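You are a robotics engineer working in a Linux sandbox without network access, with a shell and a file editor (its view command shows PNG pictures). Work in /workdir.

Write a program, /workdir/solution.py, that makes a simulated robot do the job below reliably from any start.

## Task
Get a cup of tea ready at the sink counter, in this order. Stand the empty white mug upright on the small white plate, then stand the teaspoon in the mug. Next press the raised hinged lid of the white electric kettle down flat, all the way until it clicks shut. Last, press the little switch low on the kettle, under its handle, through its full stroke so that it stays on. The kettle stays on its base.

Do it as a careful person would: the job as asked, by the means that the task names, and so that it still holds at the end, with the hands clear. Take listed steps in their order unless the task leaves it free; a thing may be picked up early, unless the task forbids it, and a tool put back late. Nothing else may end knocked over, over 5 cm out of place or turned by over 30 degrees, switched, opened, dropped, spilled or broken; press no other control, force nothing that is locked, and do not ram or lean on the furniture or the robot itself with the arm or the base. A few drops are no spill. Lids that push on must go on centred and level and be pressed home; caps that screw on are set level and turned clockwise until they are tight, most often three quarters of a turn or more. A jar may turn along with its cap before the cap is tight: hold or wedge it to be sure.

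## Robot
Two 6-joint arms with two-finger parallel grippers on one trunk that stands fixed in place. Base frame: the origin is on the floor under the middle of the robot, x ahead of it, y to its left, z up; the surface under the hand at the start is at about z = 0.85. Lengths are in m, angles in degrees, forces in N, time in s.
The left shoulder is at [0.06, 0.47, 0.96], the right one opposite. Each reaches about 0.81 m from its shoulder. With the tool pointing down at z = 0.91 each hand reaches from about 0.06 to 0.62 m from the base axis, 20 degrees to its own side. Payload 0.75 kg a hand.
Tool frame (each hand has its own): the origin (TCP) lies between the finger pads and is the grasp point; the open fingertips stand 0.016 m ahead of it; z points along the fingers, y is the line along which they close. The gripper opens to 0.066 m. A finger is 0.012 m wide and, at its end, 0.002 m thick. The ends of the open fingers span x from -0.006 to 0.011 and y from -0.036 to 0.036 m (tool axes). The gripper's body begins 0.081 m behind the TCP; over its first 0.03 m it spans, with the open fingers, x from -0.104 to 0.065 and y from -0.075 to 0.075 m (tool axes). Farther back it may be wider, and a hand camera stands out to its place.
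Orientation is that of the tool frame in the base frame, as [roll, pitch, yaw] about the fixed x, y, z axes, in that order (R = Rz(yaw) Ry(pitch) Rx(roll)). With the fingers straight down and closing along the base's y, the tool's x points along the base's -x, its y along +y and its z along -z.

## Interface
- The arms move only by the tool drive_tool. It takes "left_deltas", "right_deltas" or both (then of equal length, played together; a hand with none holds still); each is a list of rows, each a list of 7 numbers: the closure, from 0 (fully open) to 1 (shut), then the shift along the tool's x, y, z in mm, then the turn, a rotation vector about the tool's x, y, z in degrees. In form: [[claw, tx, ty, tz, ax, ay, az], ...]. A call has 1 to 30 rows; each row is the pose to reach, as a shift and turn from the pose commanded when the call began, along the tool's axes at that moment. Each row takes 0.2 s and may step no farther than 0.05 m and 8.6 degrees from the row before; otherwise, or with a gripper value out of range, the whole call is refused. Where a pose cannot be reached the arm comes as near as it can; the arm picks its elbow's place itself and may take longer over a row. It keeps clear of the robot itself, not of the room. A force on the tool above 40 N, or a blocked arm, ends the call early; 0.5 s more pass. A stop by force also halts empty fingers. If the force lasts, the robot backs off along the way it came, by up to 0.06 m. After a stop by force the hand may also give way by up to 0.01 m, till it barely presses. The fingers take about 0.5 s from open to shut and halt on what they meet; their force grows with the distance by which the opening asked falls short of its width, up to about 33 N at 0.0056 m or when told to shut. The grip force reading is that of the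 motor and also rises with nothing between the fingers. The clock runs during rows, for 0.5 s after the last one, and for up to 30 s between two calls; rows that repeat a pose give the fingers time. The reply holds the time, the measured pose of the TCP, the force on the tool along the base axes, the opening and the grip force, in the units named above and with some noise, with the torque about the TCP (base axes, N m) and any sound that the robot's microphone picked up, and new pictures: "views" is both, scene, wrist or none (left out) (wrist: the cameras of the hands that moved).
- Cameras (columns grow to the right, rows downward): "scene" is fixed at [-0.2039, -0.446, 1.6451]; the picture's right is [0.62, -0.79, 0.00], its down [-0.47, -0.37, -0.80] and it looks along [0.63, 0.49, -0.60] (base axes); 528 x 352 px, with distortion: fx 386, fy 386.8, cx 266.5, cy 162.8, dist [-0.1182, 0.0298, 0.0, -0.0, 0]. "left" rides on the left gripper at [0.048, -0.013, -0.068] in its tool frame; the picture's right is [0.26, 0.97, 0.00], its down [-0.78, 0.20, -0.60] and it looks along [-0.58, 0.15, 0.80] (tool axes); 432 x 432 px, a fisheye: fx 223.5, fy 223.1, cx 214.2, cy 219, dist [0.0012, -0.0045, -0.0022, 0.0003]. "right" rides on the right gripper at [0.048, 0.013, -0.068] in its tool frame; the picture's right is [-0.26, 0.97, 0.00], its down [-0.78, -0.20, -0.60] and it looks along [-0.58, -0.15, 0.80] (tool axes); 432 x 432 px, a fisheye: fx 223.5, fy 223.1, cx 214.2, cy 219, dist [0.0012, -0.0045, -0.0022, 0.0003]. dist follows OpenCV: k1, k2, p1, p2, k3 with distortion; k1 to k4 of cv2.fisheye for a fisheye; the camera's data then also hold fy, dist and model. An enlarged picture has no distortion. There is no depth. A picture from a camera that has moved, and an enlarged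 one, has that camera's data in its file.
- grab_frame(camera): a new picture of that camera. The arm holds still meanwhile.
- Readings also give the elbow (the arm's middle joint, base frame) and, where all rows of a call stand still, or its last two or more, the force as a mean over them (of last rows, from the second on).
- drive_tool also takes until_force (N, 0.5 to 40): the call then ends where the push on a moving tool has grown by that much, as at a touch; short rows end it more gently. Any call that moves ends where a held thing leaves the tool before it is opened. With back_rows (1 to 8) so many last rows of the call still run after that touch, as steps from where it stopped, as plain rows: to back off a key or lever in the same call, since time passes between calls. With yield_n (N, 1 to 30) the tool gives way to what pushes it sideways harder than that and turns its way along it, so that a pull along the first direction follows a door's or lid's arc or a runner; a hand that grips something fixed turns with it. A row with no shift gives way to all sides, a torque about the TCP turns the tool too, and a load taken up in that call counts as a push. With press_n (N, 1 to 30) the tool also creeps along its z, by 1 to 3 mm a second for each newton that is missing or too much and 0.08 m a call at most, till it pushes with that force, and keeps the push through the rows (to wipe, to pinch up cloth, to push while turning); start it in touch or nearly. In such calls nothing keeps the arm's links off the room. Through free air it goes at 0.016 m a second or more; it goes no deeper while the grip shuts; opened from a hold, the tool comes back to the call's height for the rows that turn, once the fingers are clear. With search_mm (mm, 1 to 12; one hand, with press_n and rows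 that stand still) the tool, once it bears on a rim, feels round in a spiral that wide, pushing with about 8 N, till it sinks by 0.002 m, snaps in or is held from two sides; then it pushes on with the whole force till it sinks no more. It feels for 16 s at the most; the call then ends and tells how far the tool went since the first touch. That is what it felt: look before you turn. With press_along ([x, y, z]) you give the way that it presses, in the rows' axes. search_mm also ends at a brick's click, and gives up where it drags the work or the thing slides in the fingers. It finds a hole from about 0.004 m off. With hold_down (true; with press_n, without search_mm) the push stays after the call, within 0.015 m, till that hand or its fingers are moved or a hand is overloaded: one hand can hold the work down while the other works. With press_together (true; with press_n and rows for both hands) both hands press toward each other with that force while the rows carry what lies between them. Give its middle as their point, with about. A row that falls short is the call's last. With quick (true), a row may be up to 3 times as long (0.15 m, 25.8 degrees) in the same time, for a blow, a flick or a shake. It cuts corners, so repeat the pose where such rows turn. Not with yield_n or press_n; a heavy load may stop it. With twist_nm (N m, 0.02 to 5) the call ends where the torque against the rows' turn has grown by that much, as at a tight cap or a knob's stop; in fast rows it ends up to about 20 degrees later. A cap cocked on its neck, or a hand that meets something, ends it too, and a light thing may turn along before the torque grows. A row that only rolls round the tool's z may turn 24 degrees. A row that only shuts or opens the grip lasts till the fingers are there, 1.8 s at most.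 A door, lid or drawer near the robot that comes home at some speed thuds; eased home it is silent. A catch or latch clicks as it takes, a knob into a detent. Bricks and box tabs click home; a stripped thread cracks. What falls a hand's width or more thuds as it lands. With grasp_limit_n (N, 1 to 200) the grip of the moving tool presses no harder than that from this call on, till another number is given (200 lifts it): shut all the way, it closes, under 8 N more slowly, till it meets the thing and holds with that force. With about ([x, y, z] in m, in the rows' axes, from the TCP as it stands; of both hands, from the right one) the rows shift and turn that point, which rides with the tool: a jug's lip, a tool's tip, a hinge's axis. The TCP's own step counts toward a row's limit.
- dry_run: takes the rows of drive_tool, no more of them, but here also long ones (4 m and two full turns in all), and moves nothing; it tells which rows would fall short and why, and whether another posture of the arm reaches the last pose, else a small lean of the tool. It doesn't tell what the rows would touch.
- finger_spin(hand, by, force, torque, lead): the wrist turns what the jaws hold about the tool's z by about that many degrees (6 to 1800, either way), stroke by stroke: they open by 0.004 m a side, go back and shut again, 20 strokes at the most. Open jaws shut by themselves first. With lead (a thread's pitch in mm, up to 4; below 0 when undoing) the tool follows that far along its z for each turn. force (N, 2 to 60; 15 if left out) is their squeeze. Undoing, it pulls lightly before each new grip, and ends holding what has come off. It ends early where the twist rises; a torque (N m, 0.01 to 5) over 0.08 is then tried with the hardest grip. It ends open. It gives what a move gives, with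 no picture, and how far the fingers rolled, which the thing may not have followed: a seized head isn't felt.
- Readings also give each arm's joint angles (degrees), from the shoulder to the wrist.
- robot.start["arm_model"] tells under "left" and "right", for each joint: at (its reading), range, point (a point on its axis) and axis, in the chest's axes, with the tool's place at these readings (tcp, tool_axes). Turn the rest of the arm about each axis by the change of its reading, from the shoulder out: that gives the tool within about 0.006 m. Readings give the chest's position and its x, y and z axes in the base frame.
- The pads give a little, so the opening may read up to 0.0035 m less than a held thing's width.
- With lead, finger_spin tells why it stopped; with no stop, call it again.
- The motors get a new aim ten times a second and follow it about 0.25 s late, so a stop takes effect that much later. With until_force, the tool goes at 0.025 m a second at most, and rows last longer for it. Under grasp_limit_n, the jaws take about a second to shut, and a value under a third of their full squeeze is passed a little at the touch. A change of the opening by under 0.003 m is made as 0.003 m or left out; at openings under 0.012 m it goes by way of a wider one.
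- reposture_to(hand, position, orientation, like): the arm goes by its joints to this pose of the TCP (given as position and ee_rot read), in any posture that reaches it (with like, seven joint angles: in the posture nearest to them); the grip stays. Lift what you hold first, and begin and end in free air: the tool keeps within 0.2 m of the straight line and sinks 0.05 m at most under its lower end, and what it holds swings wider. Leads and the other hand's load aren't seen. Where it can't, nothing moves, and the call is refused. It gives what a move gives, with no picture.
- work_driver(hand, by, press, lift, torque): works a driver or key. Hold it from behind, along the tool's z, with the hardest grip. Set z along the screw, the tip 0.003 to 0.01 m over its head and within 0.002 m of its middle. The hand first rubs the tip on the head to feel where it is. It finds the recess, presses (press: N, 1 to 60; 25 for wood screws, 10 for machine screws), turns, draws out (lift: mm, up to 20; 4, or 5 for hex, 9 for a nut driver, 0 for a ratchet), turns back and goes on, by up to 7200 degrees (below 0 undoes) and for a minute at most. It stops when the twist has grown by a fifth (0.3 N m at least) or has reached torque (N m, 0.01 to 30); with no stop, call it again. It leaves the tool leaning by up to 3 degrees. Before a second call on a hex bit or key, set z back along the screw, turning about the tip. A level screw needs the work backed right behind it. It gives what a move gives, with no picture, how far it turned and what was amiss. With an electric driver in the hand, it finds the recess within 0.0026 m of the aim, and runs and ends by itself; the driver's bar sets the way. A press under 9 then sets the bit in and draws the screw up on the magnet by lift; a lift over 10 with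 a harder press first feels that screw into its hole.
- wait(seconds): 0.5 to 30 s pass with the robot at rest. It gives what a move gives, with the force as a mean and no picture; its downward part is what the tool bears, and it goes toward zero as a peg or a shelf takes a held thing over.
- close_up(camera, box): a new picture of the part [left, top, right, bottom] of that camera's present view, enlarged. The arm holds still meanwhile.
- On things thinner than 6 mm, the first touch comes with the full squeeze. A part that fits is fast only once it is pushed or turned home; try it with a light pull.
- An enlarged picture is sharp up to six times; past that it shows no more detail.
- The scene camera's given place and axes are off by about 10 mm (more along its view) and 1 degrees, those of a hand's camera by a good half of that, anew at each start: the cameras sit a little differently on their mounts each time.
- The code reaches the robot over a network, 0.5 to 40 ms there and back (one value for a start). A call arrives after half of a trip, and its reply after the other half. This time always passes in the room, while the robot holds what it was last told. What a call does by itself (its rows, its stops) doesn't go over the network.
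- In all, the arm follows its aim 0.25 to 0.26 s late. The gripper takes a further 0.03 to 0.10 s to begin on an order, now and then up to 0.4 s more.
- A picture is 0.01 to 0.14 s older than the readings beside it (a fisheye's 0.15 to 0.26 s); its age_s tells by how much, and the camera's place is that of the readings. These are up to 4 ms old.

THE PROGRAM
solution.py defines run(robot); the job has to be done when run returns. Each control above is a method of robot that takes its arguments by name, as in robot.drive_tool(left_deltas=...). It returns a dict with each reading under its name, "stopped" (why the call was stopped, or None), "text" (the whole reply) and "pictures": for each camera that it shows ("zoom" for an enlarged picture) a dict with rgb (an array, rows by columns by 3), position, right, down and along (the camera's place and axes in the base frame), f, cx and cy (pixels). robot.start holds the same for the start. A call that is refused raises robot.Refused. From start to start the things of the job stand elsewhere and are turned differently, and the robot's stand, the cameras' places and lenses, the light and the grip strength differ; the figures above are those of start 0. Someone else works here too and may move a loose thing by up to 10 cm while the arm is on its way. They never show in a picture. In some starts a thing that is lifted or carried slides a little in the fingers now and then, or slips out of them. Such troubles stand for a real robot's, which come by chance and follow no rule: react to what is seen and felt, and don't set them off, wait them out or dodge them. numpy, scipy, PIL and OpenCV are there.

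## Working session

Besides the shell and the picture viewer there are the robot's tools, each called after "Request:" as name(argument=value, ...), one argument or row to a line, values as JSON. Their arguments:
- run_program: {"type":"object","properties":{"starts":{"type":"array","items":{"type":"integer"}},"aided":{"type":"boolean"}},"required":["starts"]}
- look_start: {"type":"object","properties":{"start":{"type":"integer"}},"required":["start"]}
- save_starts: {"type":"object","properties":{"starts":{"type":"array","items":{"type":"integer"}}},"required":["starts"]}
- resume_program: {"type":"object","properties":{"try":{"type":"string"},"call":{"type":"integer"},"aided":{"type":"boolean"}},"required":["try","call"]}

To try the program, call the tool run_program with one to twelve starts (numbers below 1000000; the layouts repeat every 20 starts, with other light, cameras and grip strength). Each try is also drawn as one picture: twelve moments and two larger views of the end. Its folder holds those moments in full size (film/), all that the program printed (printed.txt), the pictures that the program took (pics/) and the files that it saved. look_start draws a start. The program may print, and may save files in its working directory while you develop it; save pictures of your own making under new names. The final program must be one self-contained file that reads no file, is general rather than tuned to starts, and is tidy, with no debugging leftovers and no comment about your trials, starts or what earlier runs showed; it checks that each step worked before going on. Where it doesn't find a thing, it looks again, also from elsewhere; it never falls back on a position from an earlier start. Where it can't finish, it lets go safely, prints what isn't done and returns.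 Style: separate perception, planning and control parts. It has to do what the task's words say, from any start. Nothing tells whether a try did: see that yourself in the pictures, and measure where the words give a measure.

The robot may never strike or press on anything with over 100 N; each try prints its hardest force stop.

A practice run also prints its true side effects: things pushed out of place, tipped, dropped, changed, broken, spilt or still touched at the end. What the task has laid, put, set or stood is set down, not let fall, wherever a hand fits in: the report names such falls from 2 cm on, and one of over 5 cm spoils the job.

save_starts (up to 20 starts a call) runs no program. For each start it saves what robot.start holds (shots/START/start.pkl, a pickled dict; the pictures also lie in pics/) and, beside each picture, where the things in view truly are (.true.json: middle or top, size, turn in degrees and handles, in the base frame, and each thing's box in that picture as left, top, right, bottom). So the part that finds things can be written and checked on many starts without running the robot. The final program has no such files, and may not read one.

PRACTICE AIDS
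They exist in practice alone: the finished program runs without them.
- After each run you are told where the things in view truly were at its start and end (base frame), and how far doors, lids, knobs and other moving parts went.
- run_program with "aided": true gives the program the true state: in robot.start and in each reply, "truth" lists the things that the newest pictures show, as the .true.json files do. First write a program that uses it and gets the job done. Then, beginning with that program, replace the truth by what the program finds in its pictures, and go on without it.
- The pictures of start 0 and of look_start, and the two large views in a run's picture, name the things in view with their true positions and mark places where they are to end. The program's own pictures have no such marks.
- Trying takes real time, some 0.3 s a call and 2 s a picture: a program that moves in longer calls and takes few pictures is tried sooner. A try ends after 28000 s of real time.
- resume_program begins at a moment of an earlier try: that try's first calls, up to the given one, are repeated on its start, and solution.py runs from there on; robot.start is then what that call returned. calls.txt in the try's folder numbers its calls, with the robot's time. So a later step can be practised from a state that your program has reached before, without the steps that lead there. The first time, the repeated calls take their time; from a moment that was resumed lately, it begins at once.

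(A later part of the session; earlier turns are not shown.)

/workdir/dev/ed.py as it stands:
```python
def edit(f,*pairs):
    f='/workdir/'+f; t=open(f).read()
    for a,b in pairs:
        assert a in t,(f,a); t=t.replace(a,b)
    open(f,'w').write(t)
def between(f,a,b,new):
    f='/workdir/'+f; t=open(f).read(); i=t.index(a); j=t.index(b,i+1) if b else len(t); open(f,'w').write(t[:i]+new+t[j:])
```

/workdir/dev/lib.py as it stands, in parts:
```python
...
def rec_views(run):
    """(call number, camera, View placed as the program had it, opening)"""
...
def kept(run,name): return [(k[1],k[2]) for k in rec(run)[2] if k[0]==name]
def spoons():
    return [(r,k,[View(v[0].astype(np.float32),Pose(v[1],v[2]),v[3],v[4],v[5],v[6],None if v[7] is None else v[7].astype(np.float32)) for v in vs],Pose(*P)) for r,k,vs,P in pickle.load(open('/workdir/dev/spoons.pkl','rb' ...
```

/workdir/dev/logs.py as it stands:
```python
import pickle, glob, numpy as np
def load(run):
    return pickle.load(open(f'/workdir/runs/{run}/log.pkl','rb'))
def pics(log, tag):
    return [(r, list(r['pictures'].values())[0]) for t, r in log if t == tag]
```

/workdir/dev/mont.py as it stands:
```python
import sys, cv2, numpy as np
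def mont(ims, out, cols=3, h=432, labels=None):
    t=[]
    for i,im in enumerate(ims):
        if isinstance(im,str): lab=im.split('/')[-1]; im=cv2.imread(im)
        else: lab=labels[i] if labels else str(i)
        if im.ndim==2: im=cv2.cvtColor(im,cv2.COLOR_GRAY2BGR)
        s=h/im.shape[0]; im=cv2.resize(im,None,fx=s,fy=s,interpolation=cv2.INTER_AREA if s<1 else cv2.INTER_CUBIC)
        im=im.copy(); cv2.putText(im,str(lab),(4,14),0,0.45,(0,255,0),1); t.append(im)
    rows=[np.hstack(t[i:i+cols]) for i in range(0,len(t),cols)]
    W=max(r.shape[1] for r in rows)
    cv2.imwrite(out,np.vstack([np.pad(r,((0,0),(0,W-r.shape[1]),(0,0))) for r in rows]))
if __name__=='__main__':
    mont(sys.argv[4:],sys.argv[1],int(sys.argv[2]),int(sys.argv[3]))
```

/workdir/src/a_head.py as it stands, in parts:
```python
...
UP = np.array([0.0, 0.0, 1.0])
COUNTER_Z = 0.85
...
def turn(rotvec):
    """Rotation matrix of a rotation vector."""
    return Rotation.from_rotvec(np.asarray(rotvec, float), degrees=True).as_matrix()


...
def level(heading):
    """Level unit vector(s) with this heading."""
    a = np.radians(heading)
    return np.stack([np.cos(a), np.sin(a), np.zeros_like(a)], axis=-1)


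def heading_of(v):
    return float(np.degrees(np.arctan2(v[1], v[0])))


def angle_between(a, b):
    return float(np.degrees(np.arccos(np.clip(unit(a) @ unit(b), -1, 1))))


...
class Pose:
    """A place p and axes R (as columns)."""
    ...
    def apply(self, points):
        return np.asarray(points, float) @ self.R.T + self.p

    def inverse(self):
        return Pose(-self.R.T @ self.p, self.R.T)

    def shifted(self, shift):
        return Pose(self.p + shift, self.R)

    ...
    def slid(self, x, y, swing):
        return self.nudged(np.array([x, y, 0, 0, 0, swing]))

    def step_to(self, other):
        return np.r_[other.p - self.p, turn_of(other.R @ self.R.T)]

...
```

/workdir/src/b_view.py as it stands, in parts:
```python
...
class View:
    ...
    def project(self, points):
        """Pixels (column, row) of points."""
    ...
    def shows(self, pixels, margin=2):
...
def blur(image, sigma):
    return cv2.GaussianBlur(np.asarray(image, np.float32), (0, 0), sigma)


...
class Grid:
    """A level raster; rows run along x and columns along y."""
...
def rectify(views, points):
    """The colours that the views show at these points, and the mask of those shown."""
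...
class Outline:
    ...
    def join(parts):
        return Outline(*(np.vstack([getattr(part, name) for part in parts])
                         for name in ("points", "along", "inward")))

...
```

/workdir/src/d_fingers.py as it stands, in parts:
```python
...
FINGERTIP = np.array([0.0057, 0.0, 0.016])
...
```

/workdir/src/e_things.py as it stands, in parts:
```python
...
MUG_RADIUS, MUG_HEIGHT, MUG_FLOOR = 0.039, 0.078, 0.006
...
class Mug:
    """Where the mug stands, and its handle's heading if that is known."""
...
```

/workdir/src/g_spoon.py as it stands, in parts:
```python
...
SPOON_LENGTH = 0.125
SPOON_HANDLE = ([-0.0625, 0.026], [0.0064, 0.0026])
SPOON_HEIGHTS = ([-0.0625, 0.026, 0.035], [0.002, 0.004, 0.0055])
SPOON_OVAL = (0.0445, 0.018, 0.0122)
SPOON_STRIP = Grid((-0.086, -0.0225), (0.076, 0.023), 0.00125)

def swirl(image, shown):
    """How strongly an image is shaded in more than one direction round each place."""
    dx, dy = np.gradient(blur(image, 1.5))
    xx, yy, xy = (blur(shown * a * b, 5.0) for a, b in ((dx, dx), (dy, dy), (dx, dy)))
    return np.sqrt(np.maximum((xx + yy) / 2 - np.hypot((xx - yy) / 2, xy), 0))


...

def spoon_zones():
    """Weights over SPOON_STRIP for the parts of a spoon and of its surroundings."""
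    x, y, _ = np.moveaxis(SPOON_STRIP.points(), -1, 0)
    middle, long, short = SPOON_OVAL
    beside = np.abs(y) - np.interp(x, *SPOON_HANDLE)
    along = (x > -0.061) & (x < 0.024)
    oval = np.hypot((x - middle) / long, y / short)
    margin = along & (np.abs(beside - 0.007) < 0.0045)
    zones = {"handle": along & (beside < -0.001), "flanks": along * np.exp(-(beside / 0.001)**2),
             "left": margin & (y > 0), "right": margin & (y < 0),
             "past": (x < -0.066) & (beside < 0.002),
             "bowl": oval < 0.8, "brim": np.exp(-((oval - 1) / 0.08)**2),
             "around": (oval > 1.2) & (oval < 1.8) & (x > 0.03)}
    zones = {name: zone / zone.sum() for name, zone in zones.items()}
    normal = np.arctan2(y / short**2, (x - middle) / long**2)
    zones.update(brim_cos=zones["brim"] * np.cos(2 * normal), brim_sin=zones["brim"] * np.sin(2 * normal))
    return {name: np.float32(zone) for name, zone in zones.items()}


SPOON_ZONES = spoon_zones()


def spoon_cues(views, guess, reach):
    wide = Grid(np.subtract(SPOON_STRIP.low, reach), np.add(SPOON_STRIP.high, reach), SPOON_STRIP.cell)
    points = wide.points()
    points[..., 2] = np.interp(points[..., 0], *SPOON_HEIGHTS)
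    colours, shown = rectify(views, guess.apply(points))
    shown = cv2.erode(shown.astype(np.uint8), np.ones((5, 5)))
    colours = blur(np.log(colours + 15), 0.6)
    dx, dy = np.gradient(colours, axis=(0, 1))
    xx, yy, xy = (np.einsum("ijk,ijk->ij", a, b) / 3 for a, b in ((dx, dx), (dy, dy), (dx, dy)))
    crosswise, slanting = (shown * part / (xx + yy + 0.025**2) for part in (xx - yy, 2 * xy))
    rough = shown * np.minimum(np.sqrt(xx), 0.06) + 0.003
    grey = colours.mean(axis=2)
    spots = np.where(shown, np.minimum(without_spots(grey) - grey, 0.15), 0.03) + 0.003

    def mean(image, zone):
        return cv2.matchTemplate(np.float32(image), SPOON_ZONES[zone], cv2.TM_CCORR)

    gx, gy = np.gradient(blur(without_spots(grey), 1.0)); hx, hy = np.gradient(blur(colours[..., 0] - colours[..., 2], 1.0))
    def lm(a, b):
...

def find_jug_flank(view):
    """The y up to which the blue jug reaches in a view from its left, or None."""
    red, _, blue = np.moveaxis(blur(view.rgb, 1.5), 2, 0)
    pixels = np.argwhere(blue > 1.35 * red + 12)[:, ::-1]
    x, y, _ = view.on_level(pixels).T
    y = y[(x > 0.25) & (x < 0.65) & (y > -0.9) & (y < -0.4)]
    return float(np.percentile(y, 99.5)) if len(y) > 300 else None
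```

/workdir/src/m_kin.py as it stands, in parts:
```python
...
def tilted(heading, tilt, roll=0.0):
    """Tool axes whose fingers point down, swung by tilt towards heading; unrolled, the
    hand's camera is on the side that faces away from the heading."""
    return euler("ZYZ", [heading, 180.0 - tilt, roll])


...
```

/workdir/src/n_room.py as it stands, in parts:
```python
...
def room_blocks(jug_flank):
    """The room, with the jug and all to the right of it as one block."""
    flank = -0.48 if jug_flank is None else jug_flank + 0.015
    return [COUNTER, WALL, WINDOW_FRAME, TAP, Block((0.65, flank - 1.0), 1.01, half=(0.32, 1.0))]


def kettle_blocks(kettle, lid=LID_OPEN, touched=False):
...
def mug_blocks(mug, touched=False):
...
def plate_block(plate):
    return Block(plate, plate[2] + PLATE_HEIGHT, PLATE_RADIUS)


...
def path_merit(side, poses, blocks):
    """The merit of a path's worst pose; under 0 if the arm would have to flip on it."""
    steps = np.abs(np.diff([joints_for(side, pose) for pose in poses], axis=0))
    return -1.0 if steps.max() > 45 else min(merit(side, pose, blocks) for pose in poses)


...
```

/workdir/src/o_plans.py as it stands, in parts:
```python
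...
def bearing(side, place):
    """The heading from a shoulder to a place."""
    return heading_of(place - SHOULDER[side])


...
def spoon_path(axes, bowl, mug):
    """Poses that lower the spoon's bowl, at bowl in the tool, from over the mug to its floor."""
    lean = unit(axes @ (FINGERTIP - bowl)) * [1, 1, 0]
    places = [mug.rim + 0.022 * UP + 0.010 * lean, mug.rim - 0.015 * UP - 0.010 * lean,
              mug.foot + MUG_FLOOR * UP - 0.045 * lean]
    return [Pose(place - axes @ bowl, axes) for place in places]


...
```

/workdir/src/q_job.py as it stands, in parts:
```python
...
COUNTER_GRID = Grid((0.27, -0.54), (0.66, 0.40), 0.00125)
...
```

View /workdir/view/a.png

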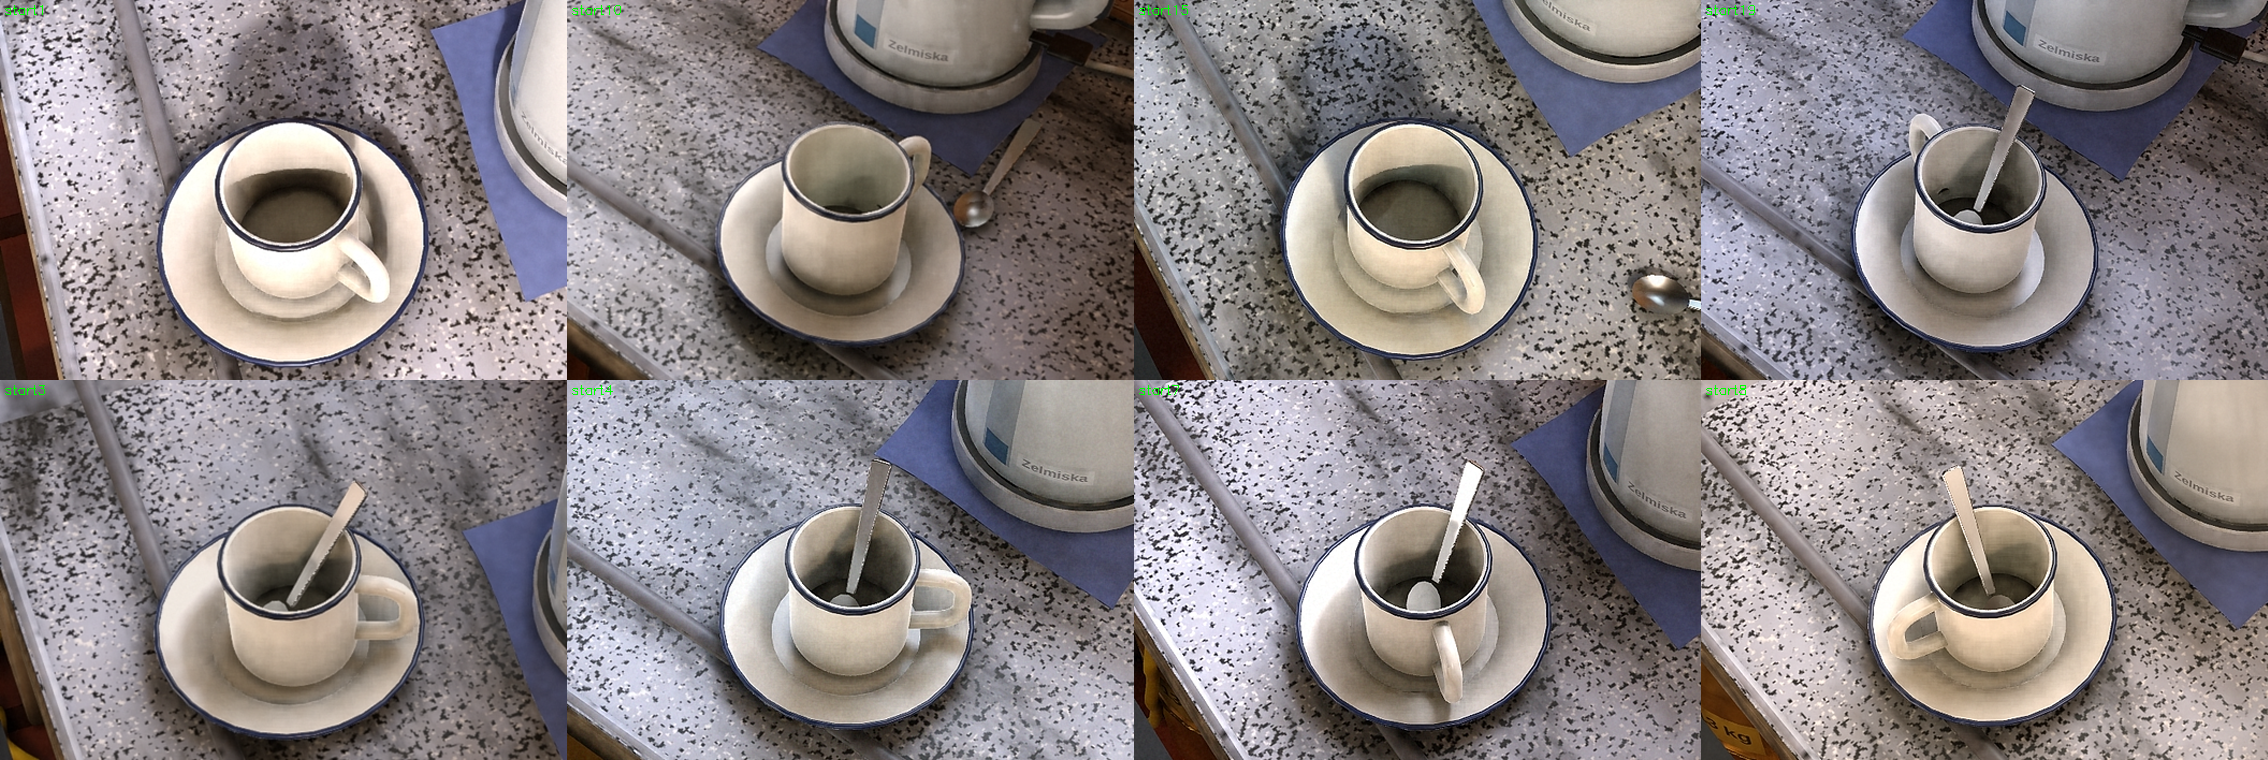

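```bash
cd /workdir && cat dev/t14.py | head -20; cat > dev/t33.py <<'E'
exec(open('/workdir/dev/lib.py').read())
K=Pose(np.array([.582,-.074,.85]),turn([0,0,-80]))
for py in (-.18,-.07,.035):
  plate=np.array([.355,py,.85]); mug=Mug(plate+.006*UP,None)
  for known in (0,1):
    blocks=room_blocks(-.55)+kettle_blocks(K)+[plate_block(plate)]+mug_blocks(mug,True)[:1 if known else 2]
    for pitch in (0,12,20):
      for lean in (24,32):
        row=[]
        for swing in range(-80,81,10):
            pick=tilted(0,pitch); bowl=FINGERTIP+(np.array([.103,0,.003]))@pick
            axes=tilted(bearing('right',mug.foot)+swing,90-pitch-lean,180)
            row.append(path_merit('right',spoon_path(axes,bowl,mug),blocks))
        print(py,'nohandle' if known else 'ring    ',pitch,lean,' '.join('%4.1f'%max(v,-1) for v in row))
E
python dev/t33.py
```

```text
exec(open('/workdir/dev/lib.py').read())
def layout(n):
    T={}
    for f in glob.glob(f'/workdir/shots/{n}/pics/*.true.json'):
        j=json.load(open(f)); j=j if isinstance(j,list) else j.get('things',j); T.update({t['name']:t for t in j})
    m=T['white mug']; mug=Mug((np.array(m['centre'])-0.0193*level(float(m['yaw'])))*[1,1,0]+.85*UP,float(m['yaw']))
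    plate=np.array(T['small enamel plate']['centre'])*[1,1,0]+.85*UP
    K=Pose(np.array(T['kettle lid']['pivot'])-turn([0,0,-80])@LID_HINGE,turn([0,0,-80]))
    s=T['teaspoon']; return mug,plate,K,Pose(np.array(s['centre'])*[1,1,0]+.85*UP,turn([0,0,s['yaw']]))
if __name__=='__main__':
  for n in range(20):
    mug,plate,K,sp=layout(n); B=room_blocks(K.p[1]-0.48)+kettle_blocks(K)+[plate_block(plate)]; t0=time.time()
    m=plan_mug_onto_plate(mug,plate,B); t1=time.time()-t0
    d='none' if m is None else f"{m.side} tilt {angle_between(m.grip.R[:,2],-UP):.0f} cam{'top' if m.grip.R[0,0]>0 else 'und'} {m.pick_heading:.0f} {m.place_heading:.0f} m {m.merit:.2f} relay {level_distance(m.target,plate):.2f}"
    on=Mug(plate+PLATE_FLOOR*UP,None if m is None else mug.handle+m.place_heading-m.pick_heading)
    p=plan_spoon_pick('right',sp,B+mug_blocks(on)); SB=bowl_in_hand(p[1]); a=plan_spoon_axes("right",SB,on,B+mug_blocks(on,True))
    l=plan_lid_push(K,room_blocks(None)+kettle_blocks(K,0,True)+mug_blocks(on)); w=plan_switch_push(K,room_blocks(None)+kettle_blocks(K,0,True)+mug_blocks(on))
    print(n,plate[:2],d,f'{t1:.1f}s |',p and round(p[0],2),None if a is None else (joints_for('right',spoon_path(a,SB,on)[2]).round().astype(int).tolist(),round(heading_of(a[:,2])),round(angle_between(a[:,2],-UP))),l and (round(l.heading),l.tilt),w and (round(w.heading),w.tilt))
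-0.18 ring     0 24  0.4  0.4  0.4  0.4  0.4  0.4  0.4 -0.0 -1.0 -0.0  0.4  0.4  0.4  0.4  0.4  0.4  0.4
-0.18 ring     0 32  0.2  0.2  0.2  0.2  0.2  0.2  0.2 -1.0 -1.0 -1.0  0.2  0.2  0.2  0.2  0.2  0.2  0.2
-0.18 ring     12 24  0.8  0.8  0.8  0.8  0.8  0.8  0.6 -1.0 -1.0 -1.0  0.6  0.8  0.8  0.8  0.8  0.8  0.8
-0.18 ring     12 32  0.8  0.8  0.8  0.8  0.8  0.8  0.6 -0.0 -1.0 -0.0  0.6  0.8  0.8  0.8  0.8  0.8  0.8
-0.18 ring     20 24  1.0  1.0  1.0  1.0  1.0  1.0  0.7  0.1 -0.7  0.1  0.7  1.0  1.0  1.0  1.0  1.0  1.0
-0.18 ring     20 32  1.0  1.0  1.0  1.0  1.0  1.0  1.0  0.5 -0.7  0.5  1.0  1.0  1.0  1.0  1.0  1.0  1.0
-0.18 nohandle 0 24  1.0  1.0  1.0  1.0  1.0  1.0  0.9 -0.0 -1.0 -0.0  0.9  1.0  1.0  1.0  1.0  1.0  1.0
-0.18 nohandle 0 32  1.0  1.0  1.0  1.0  1.0  1.0  0.7 -1.0 -1.0 -1.0  0.7  1.0  1.0  1.0  1.0  1.0  1.0
-0.18 nohandle 12 24  1.0  1.0  1.0  1.0  1.0  1.0  0.6 -1.0 -1.0 -1.0  0.6  1.0  1.0  1.0  1.0  1.0  1.0
-0.18 nohandle 12 32  1.0  1.0  1.0  1.0  1.0  1.0  0.6 -0.0 -1.0 -0.0  0.6  1.0  1.0  1.0  1.0  1.0  1.0
-0.18 nohandle 20 24  1.0  1.0  1.0  1.0  1.0  1.0  0.7  0.1 -0.7  0.1  0.7  1.0  1.0  1.0  1.0  1.0  1.0
-0.18 nohandle 20 32  1.0  1.0  1.0  1.0  1.0  1.0  1.0  0.5 -0.7  0.5  1.0  1.0  1.0  1.0  1.0  1.0  1.0
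-0.07 ring     0 24  0.4  0.4  0.4  0.4  0.4  0.4  0.4 -0.1 -1.0 -0.1  0.4  0.4  0.4  0.4  0.4  0.4  0.4
-0.07 ring     0 32  0.2  0.2  0.2  0.2  0.2  0.2  0.2 -1.0 -1.0 -1.0  0.2  0.2  0.2  0.2  0.2  0.2  0.2
-0.07 ring     12 24  0.8  0.8  0.8  0.8  0.8  0.8  0.5 -0.2 -1.0 -0.2  0.5  0.8  0.8  0.8  0.8  0.8  0.8
-0.07 ring     12 32  0.8  0.8  0.8  0.8  0.8  0.8  0.7  0.2 -1.0  0.2  0.7  0.8  0.8  0.8  0.8  0.8  0.8
-0.07 ring     20 24  1.0  1.0  1.0  1.0  1.0  1.0  0.8  0.2 -0.7  0.2  0.8  1.0  1.0  1.0  1.0  1.0  1.0
-0.07 ring     20 32  1.0  1.0  1.0  1.0  1.0  1.0  1.0  0.4 -0.7  0.4  1.0  1.0  1.0  1.0  1.0  1.0  1.0
-0.07 nohandle 0 24  1.0  1.0  1.0  1.0  1.0  1.0  0.7 -0.1 -1.0 -0.1  0.7  1.0  1.0  1.0  1.0  1.0  1.0
-0.07 nohandle 0 32  1.0  1.0  1.0  1.0  1.0  1.0  0.6 -1.0 -1.0 -1.0  0.6  1.0  1.0  1.0  1.0  1.0  1.0
-0.07 nohandle 12 24  1.0  1.0  1.0  1.0  1.0  1.0  0.5 -0.2 -1.0 -0.2  0.5  1.0  1.0  1.0  1.0  1.0  1.0
-0.07 nohandle 12 32  1.0  1.0  1.0  1.0  1.0  1.0  0.7  0.2 -1.0  0.2  0.7  1.0  1.0  1.0  1.0  1.0  1.0
-0.07 nohandle 20 24  1.0  1.0  1.0  1.0  1.0  1.0  0.8  0.2 -0.7  0.2  0.8  1.0  1.0  1.0  1.0  1.0  1.0
-0.07 nohandle 20 32  1.0  1.0  1.0  1.0  1.0  1.0  1.0  0.4 -0.7  0.4  1.0  1.0  1.0  1.0  1.0  1.0  1.0
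0.035 ring     0 24 -0.3  0.4  0.4  0.4  0.4  0.4  0.4 -0.2 -1.0 -0.2  0.4  0.4  0.4  0.4  0.4  0.1 -0.9
0.035 ring     0 32 -1.0  0.2  0.2  0.2  0.2  0.2  0.2 -0.2 -0.9 -0.2  0.2  0.2  0.2  0.2  0.2  0.2 -1.0
0.035 ring     12 24 -1.0  0.5  0.8  0.8  0.8  0.8  0.6 -0.0 -1.0 -0.0  0.6  0.8  0.8  0.8  0.8  0.5 -1.0
0.035 ring     12 32 -1.0 -0.4  0.7  0.8  0.8  0.8  0.8  0.5 -0.7  0.5  0.8  0.8  0.8  0.8  0.7 -0.4 -1.0
0.035 ring     20 24 -1.0 -0.5  0.8  1.0  1.0  1.0  1.0  0.6 -0.7  0.6  1.0  1.0  1.0  1.0  0.8 -0.5 -1.0
0.035 ring     20 32 -1.0 -1.0 -0.6  0.4  0.9  1.0  1.0  0.2 -1.0  0.2  1.0  1.0  0.9  0.4 -0.6 -1.0 -1.0
0.035 nohandle 0 24 -0.3  1.0  1.0  1.0  1.0  1.0  0.6 -0.2 -1.0 -0.2  0.6  1.0  1.0  1.0  1.0  0.1 -0.9
0.035 nohandle 0 32 -1.0  0.8  1.0  1.0  1.0  1.0  0.5 -0.2 -0.9 -0.2  0.5  1.0  1.0  1.0  1.0  0.5 -1.0
0.035 nohandle 12 24 -1.0  0.5  1.0  1.0  1.0  1.0  0.6 -0.0 -1.0 -0.0  0.6  1.0  1.0  1.0  1.0  0.5 -1.0
0.035 nohandle 12 32 -1.0 -0.4  0.7  1.0  1.0  1.0  1.0  0.5 -0.7  0.5  1.0  1.0  1.0  1.0  0.7 -0.4 -1.0
0.035 nohandle 20 24 -1.0 -0.5  0.8  1.0  1.0  1.0  1.0  0.6 -0.7  0.6  1.0  1.0  1.0  1.0  0.8 -0.5 -1.0
0.035 nohandle 20 32 -1.0 -1.0 -0.6  0.4  0.9  1.0  1.0  0.2 -1.0  0.2  1.0  1.0  0.9  0.4 -0.6 -1.0 -1.0
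```

```bash
cd /workdir && python - <<'E'
exec(open('dev/ed.py').read())
between('src/g_spoon.py','def spoon_zones','def find_jug_flank','''def spoon_zones():
    """Weights over SPOON_STRIP for the parts of a spoon and of its surroundings."""
    x, y, _ = np.moveaxis(SPOON_STRIP.points(), -1, 0)
    middle, long, short = SPOON_OVAL
    beside = np.abs(y) - np.interp(x, *SPOON_HANDLE)
    along = (x > -0.061) & (x < 0.024)
    oval = np.hypot((x - middle) / long, y / short)
    margin = along & (np.abs(beside - 0.007) < 0.0045)
    zones = {"handle": along & (beside < -0.001), "flanks": along * np.exp(-(beside / 0.001)**2),
             "left": margin & (y > 0), "right": margin & (y < 0),
             "past": (x < -0.066) & (beside < 0.002),
             "bowl": oval < 0.8, "brim": np.exp(-((oval - 1) / 0.08)**2)}
    zones = {name: zone / zone.sum() for name, zone in zones.items()}
    twice = 2 * np.arctan2(y / short**2, (x - middle) / long**2)
    zones.update(brim_cos=zones["brim"] * np.cos(twice), brim_sin=zones["brim"] * np.sin(twice))
    return {name: np.float32(zone) for name, zone in zones.items()}


SPOON_ZONES = spoon_zones()


def match_spoon(views, guess, reach, with_bowl=True):
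    """(score, pose) of the best match of a spoon, slid by up to reach from the guess.

    A handle scores by its two straight edges and its smoothness, a bowl by its oval edge
    and its shine. Each gives about 1 when it shows clearly."""
    points = Grid(np.subtract(SPOON_STRIP.low, reach), np.add(SPOON_STRIP.high, reach),
                  SPOON_STRIP.cell).points()
    points[..., 2] = np.interp(points[..., 0], *SPOON_HEIGHTS)
    colours, shown = rectify(views, guess.apply(points))
    shown = cv2.erode(shown.astype(np.uint8), np.ones((5, 5)))
    colours = blur(np.log(colours + 15), 0.6)

    def mean(image, zone):
        return cv2.matchTemplate(np.float32(shown * image), SPOON_ZONES[zone], cv2.TM_CCORR)

    xx, yy, xy = slope_products(colours)
    lengthwise, slanting = (part / (xx + yy + 0.025**2) for part in (yy - xx, 2 * xy))
    inside, left, right = (mean(np.minimum(np.sqrt(xx), 0.06), zone) + 0.003
                           for zone in ("handle", "left", "right"))
    score = (mean(lengthwise, "flanks") - 0.5 * np.maximum(mean(lengthwise, "past"), 0)
             + 0.5 * np.maximum(1 - inside / np.minimum(left, right), 0))
    if with_bowl:
        score += mean(slanting, "brim_sin") - mean(lengthwise, "brim_cos")
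        for image in steel_shading(colours):
            score += np.minimum(swirl(blur(image, 1.0), lambda part: mean(part, "bowl")), 0.4)
    best = np.unravel_index(score.argmax(), score.shape)
    slide = np.r_[SPOON_STRIP.cell * np.array(best) - reach, 0]
    return float(score[best]), guess.shifted(guess.R @ slide)


def best_match(views, guesses, reach, with_bowl=True):
    views = [view for view in views if view.shows(view.project(guesses[0].p), -100)] or views
    return max((match_spoon(views, guess, reach, with_bowl) for guess in guesses),
               key=lambda match: match[0])


def refind_spoon(views, guess):
    """The pose of a spoon that lies on the counter close to the guess, or None."""
    score, spoon = best_match(views, [guess.slid(0, 0, swing) for swing in range(-6, 7)], 0.0075)
    return spoon if score > 1.35 else None


def find_spoon(views, grid):
    """The pose of the spoon that lies on the counter with its bowl on the grid, or None."""
    matches = []
    for place in find_gleams(views, grid, 10):
        _, rough = best_match(views, [Pose(place - SPOON_OVAL[0] * level(heading), turn(heading * UP))
                                      for heading in range(0, 360, 4)], 0.015)
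        matches.append(best_match(views, [rough.slid(0, 0, swing) for swing in range(-3, 4)], 0.0025))
        if matches[-1][0] > 1.9:
            break
    score, spoon = max(matches, key=lambda match: match[0], default=(0.0, None))
    return spoon if score > 1.5 else None


def find_held_spoon(view, tool, held):
    """The pose in the tool of a spoon that may have slid and swung from held, or None."""
    pivots = [Pose(FINGERTIP - turn([0, swing, 0]) @ FINGERTIP, turn([0, swing, 0]))
              for swing in range(-30, 31, 3)]
    score, spoon = best_match([view], [tool @ pivot @ held for pivot in pivots], 0.005)
    return tool.inverse() @ spoon if score > 0.9 else None


def find_standing_spoon(view, mug):
    """The pose of a spoon that stands in the mug and leans on its rim, or None."""
    guesses = []
    for heading, slope in product(range(0, 360, 4), (50, 56, 62, 68)):
        axes = turn(heading * UP) @ turn([0, slope, 0])
        rest = mug.rim - (MUG_RADIUS - 0.002) * level(heading)
        inside = (MUG_HEIGHT - MUG_FLOOR) / np.sin(np.radians(slope))
        guesses.append(Pose(rest + (inside - SPOON_LENGTH / 2) * axes[:, 0], axes))
    score, spoon = best_match([view], guesses, 0.00375, with_bowl=False)
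    return spoon if score > 0.5 else None


''')
between('src/g_spoon.py','def swirl','def spoon_zones','''def slope_products(image):
    """The products xx, yy and xy of an image's slopes, as means over its colours."""
    dx, dy = np.gradient(np.atleast_3d(image), axis=(0, 1))
    return [np.einsum("ijk,ijk->ij", a, b) / a.shape[2] for a, b in ((dx, dx), (dy, dy), (dx, dy))]


def swirl(image, average):
    """How steeply an image is shaded in the direction in which it is least so."""
    xx, yy, xy = (average(part) for part in slope_products(image))
    return np.sqrt(np.maximum((xx + yy) / 2 - np.hypot((xx - yy) / 2, xy), 0))


def steel_shading(colours):
    """The brightness without dark specks, and the tint: both vary widely on curved steel."""
    disc = cv2.getStructuringElement(cv2.MORPH_ELLIPSE, (5, 5))
    return (5 * cv2.morphologyEx(colours.mean(axis=2), cv2.MORPH_CLOSE, disc),
            15 * (colours[..., 0] - colours[..., 2]))


def find_gleams(views, grid, count):
    """The places that shine most like a spoon's bowl, the likeliest first."""
    colours, shown = rectify(views, grid.points(COUNTER_Z + 0.005))
    shown = cv2.erode(shown.astype(np.uint8), np.ones((9, 9)))
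    gleam = np.prod([swirl(blur(image, 1.5), lambda part: blur(shown * part, 5.0))
                     for image in steel_shading(blur(np.log(colours + 15), 0.6))], axis=0)
    peaks = np.argwhere((gleam == cv2.dilate(gleam, np.ones((17, 17)))) & (gleam > 0.015))
    return grid.place(peaks[np.argsort(-gleam[tuple(peaks.T)])[:count]])


''')
E
cat > dev/t30.py <<'E'
exec(open('/workdir/dev/lib.py').read())
_bm=best_match; L=[]
def best_match(*a,**k):
    o=_bm(*a,**k); L.append(round(o[0],2)); return o
if sys.argv[1] in '01':
  for r,k,vs,P in spoons()[int(sys.argv[1])::2]:
    t0=time.time(); del L[:]; S=find_spoon(vs,COUNTER_GRID); t=time.time()-t0; l=L[1::2]; S2=refind_spoon(vs,P.slid(.003,-.003,3))
    print(r[4:],k[0],l,S and (P.step_to(S)*[1e3,1e3,0,0,0,1])[[0,1,5]].round(1),'%.1fs'%t,L[-1],S2 and (P.step_to(S2)*[1e3,1e3,0,0,0,1])[[0,1,5]].round(1))
else:
  for run in sorted(glob.glob('/workdir/runs/010*')):
    run=run.split('/')[-1]; vs={i:v for i,c,v,o in rec_views(run)}; ks=kept(run,'inmug')
    t0=time.time(); S=find_standing_spoon(vs[ks[-1][0]],Mug(ks[-1][1][0])); print(run,L[-1],S and (S.p,heading_of(S.R[:,0]),angle_between(S.R[:,0],-UP)),time.time()-t0)
E
export OMP_NUM_THREADS=1; (python dev/t30.py 0 > /tmp/o0 & python dev/t30.py 1 > /tmp/o1; wait); cat /tmp/o0 /tmp/o1; python dev/t30.py m
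```

```text
start0 s [1.47, 1.94] [ 0.6  0.5 -1.1] 2.2s 1.93 [-0.2  0.8 -1. ]
start5 s [2.46] [ 0.3 -0.3  0.2] 1.1s 2.48 [0.3 0.6 0. ]
start2 s [2.01] [0.1 1.3 0.4] 1.2s 2.06 [ 0.1  0.5 -0. ]
start1 s [1.58, 1.47, 1.58, 1.57, 1.49, 1.4, 1.88, 1.2, 1.46, 0.97] [ 0.7 -0.3  0.8] 10.2s 1.86 [ 0.1 -0.3  1. ]
start3 s [2.53] [ 0.9 -0.6  0.2] 1.1s 2.47 [ 0.1 -0.4  1. ]
start4 s [2.33] [1.6 0.3 2.6] 1.2s 2.27 [0.5 0.1 3. ]
start7 s [2.41] [ 0.1 -0.5  1. ] 1.3s 2.41 [0.4 0.  1. ]
start8 s [2.41] [ 0.6 -0.4 -0.1] 1.3s 2.45 [ 0.5  0.  -0. ]
start10 s [1.6, 2.31] [-1.5  0.  -0.7] 2.4s 2.35 [-0.8 -0.5 -0. ]
start10 s [1.47, 1.52, 1.5, 2.26] [-0.3 -0.4  0.5] 4.8s 2.27 [-1.   0.5 -0. ]
start15 s [1.68, 2.3] [ 1.4 -0.3 -1.2] 2.6s 2.22 [ 1.1  0.5 -2. ]
start19 s [2.51] [ 0.2 -0.1  0.6] 1.2s 2.48 [0.6 0.8 0. ]
start0 h [1.57, 1.26, 1.36, 1.33, 1.73, 1.25, 1.09, 0.94, 1.09, 0.86] [ 1.2 -0.9  0.1] 10.1s 1.75 [ 1.3 -1.1  0. ]
start5 h [1.46, 2.06] [ 0.5 -0.8 -0.2] 2.1s 2.08 [ 0.4 -0.6  0. ]
start2 h [1.11, 1.77, 1.06, 0.92, 1.02, 1.11, 1.41, 1.1, 1.54, 0.94] [0.8 0.2 0.8] 10.5s 1.77 [ 0.1  0.5 -0. ]
start1 h [1.43, 2.26] [ 0.4 -0.   0.8] 2.3s 2.28 [ 0.1 -0.3  1. ]
start3 h [2.14] [-0.6 -0.5  0.1] 1.2s 2.11 [ 0.  -0.4  0. ]
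start4 h [1.71, 1.07, 1.98] [ 1.2 -0.4  1.2] 3.4s 2.04 [0.6 0.1 1. ]
start7 h [2.09] [-0.7 -0.7  0.4] 1.2s 2.1 [-0.2 -1.   0. ]
start8 h [1.91] [ 0.5 -0.2  1.2] 1.2s 1.92 [0.4 0.  1. ]
start10 h [1.74, 1.25, 0.99, 1.2, 0.93, 1.45, 0.82, 0.79, 1.38, 1.13] [-0.8 -0.3  1.3] 11.1s 1.77 [ 0.3 -0.1  2. ]
start10 h [1.44, 1.43, 1.3, 1.68, 1.07, 0.96, 0.8, 1.53, 1.39, 1.02] [-1.   0.1  0.5] 11.2s 1.71 [-0.9 -0.8  1. ]
start15 h [1.3, 2.3] [-0.  -0.7  0.5] 2.3s 2.3 [ 0.2 -0.5 -0. ]
start19 h [1.28, 1.3, 2.33] [ 1.   0.1 -0.9] 3.2s 2.37 [ 0.  -0.4  0. ]
010_start1 0.52 (array([ 0.35 , -0.127,  0.916]), 76.0, 21.99999999999998) 1.4403653144836426
010_start10 0.64 (array([ 0.338, -0.157,  0.907]), 28.000000000000004, 39.99999999999999) 1.329185962677002
010_start15 0.42 None 1.314340591430664
010_start19 1.11 (array([ 0.38 , -0.174,  0.911]), -172.0, 39.99999999999999) 1.3306858539581299
010_start3 1.14 (array([ 0.371, -0.009,  0.907]), -160.00000000000003, 40.00000000000001) 1.2767632007598877
010_start4 0.96 (array([ 0.373, -0.042,  0.91 ]), -164.00000000000003, 40.00000000000001) 1.2790744304656982
010_start7 1.21 (array([ 0.377, -0.013,  0.913]), -164.00000000000003, 28.000000000000007) 1.2538690567016602
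010_start8 1.03 (array([ 0.36 , -0.049,  0.91 ]), -104.0, 34.0) 1.2425928115844727
```

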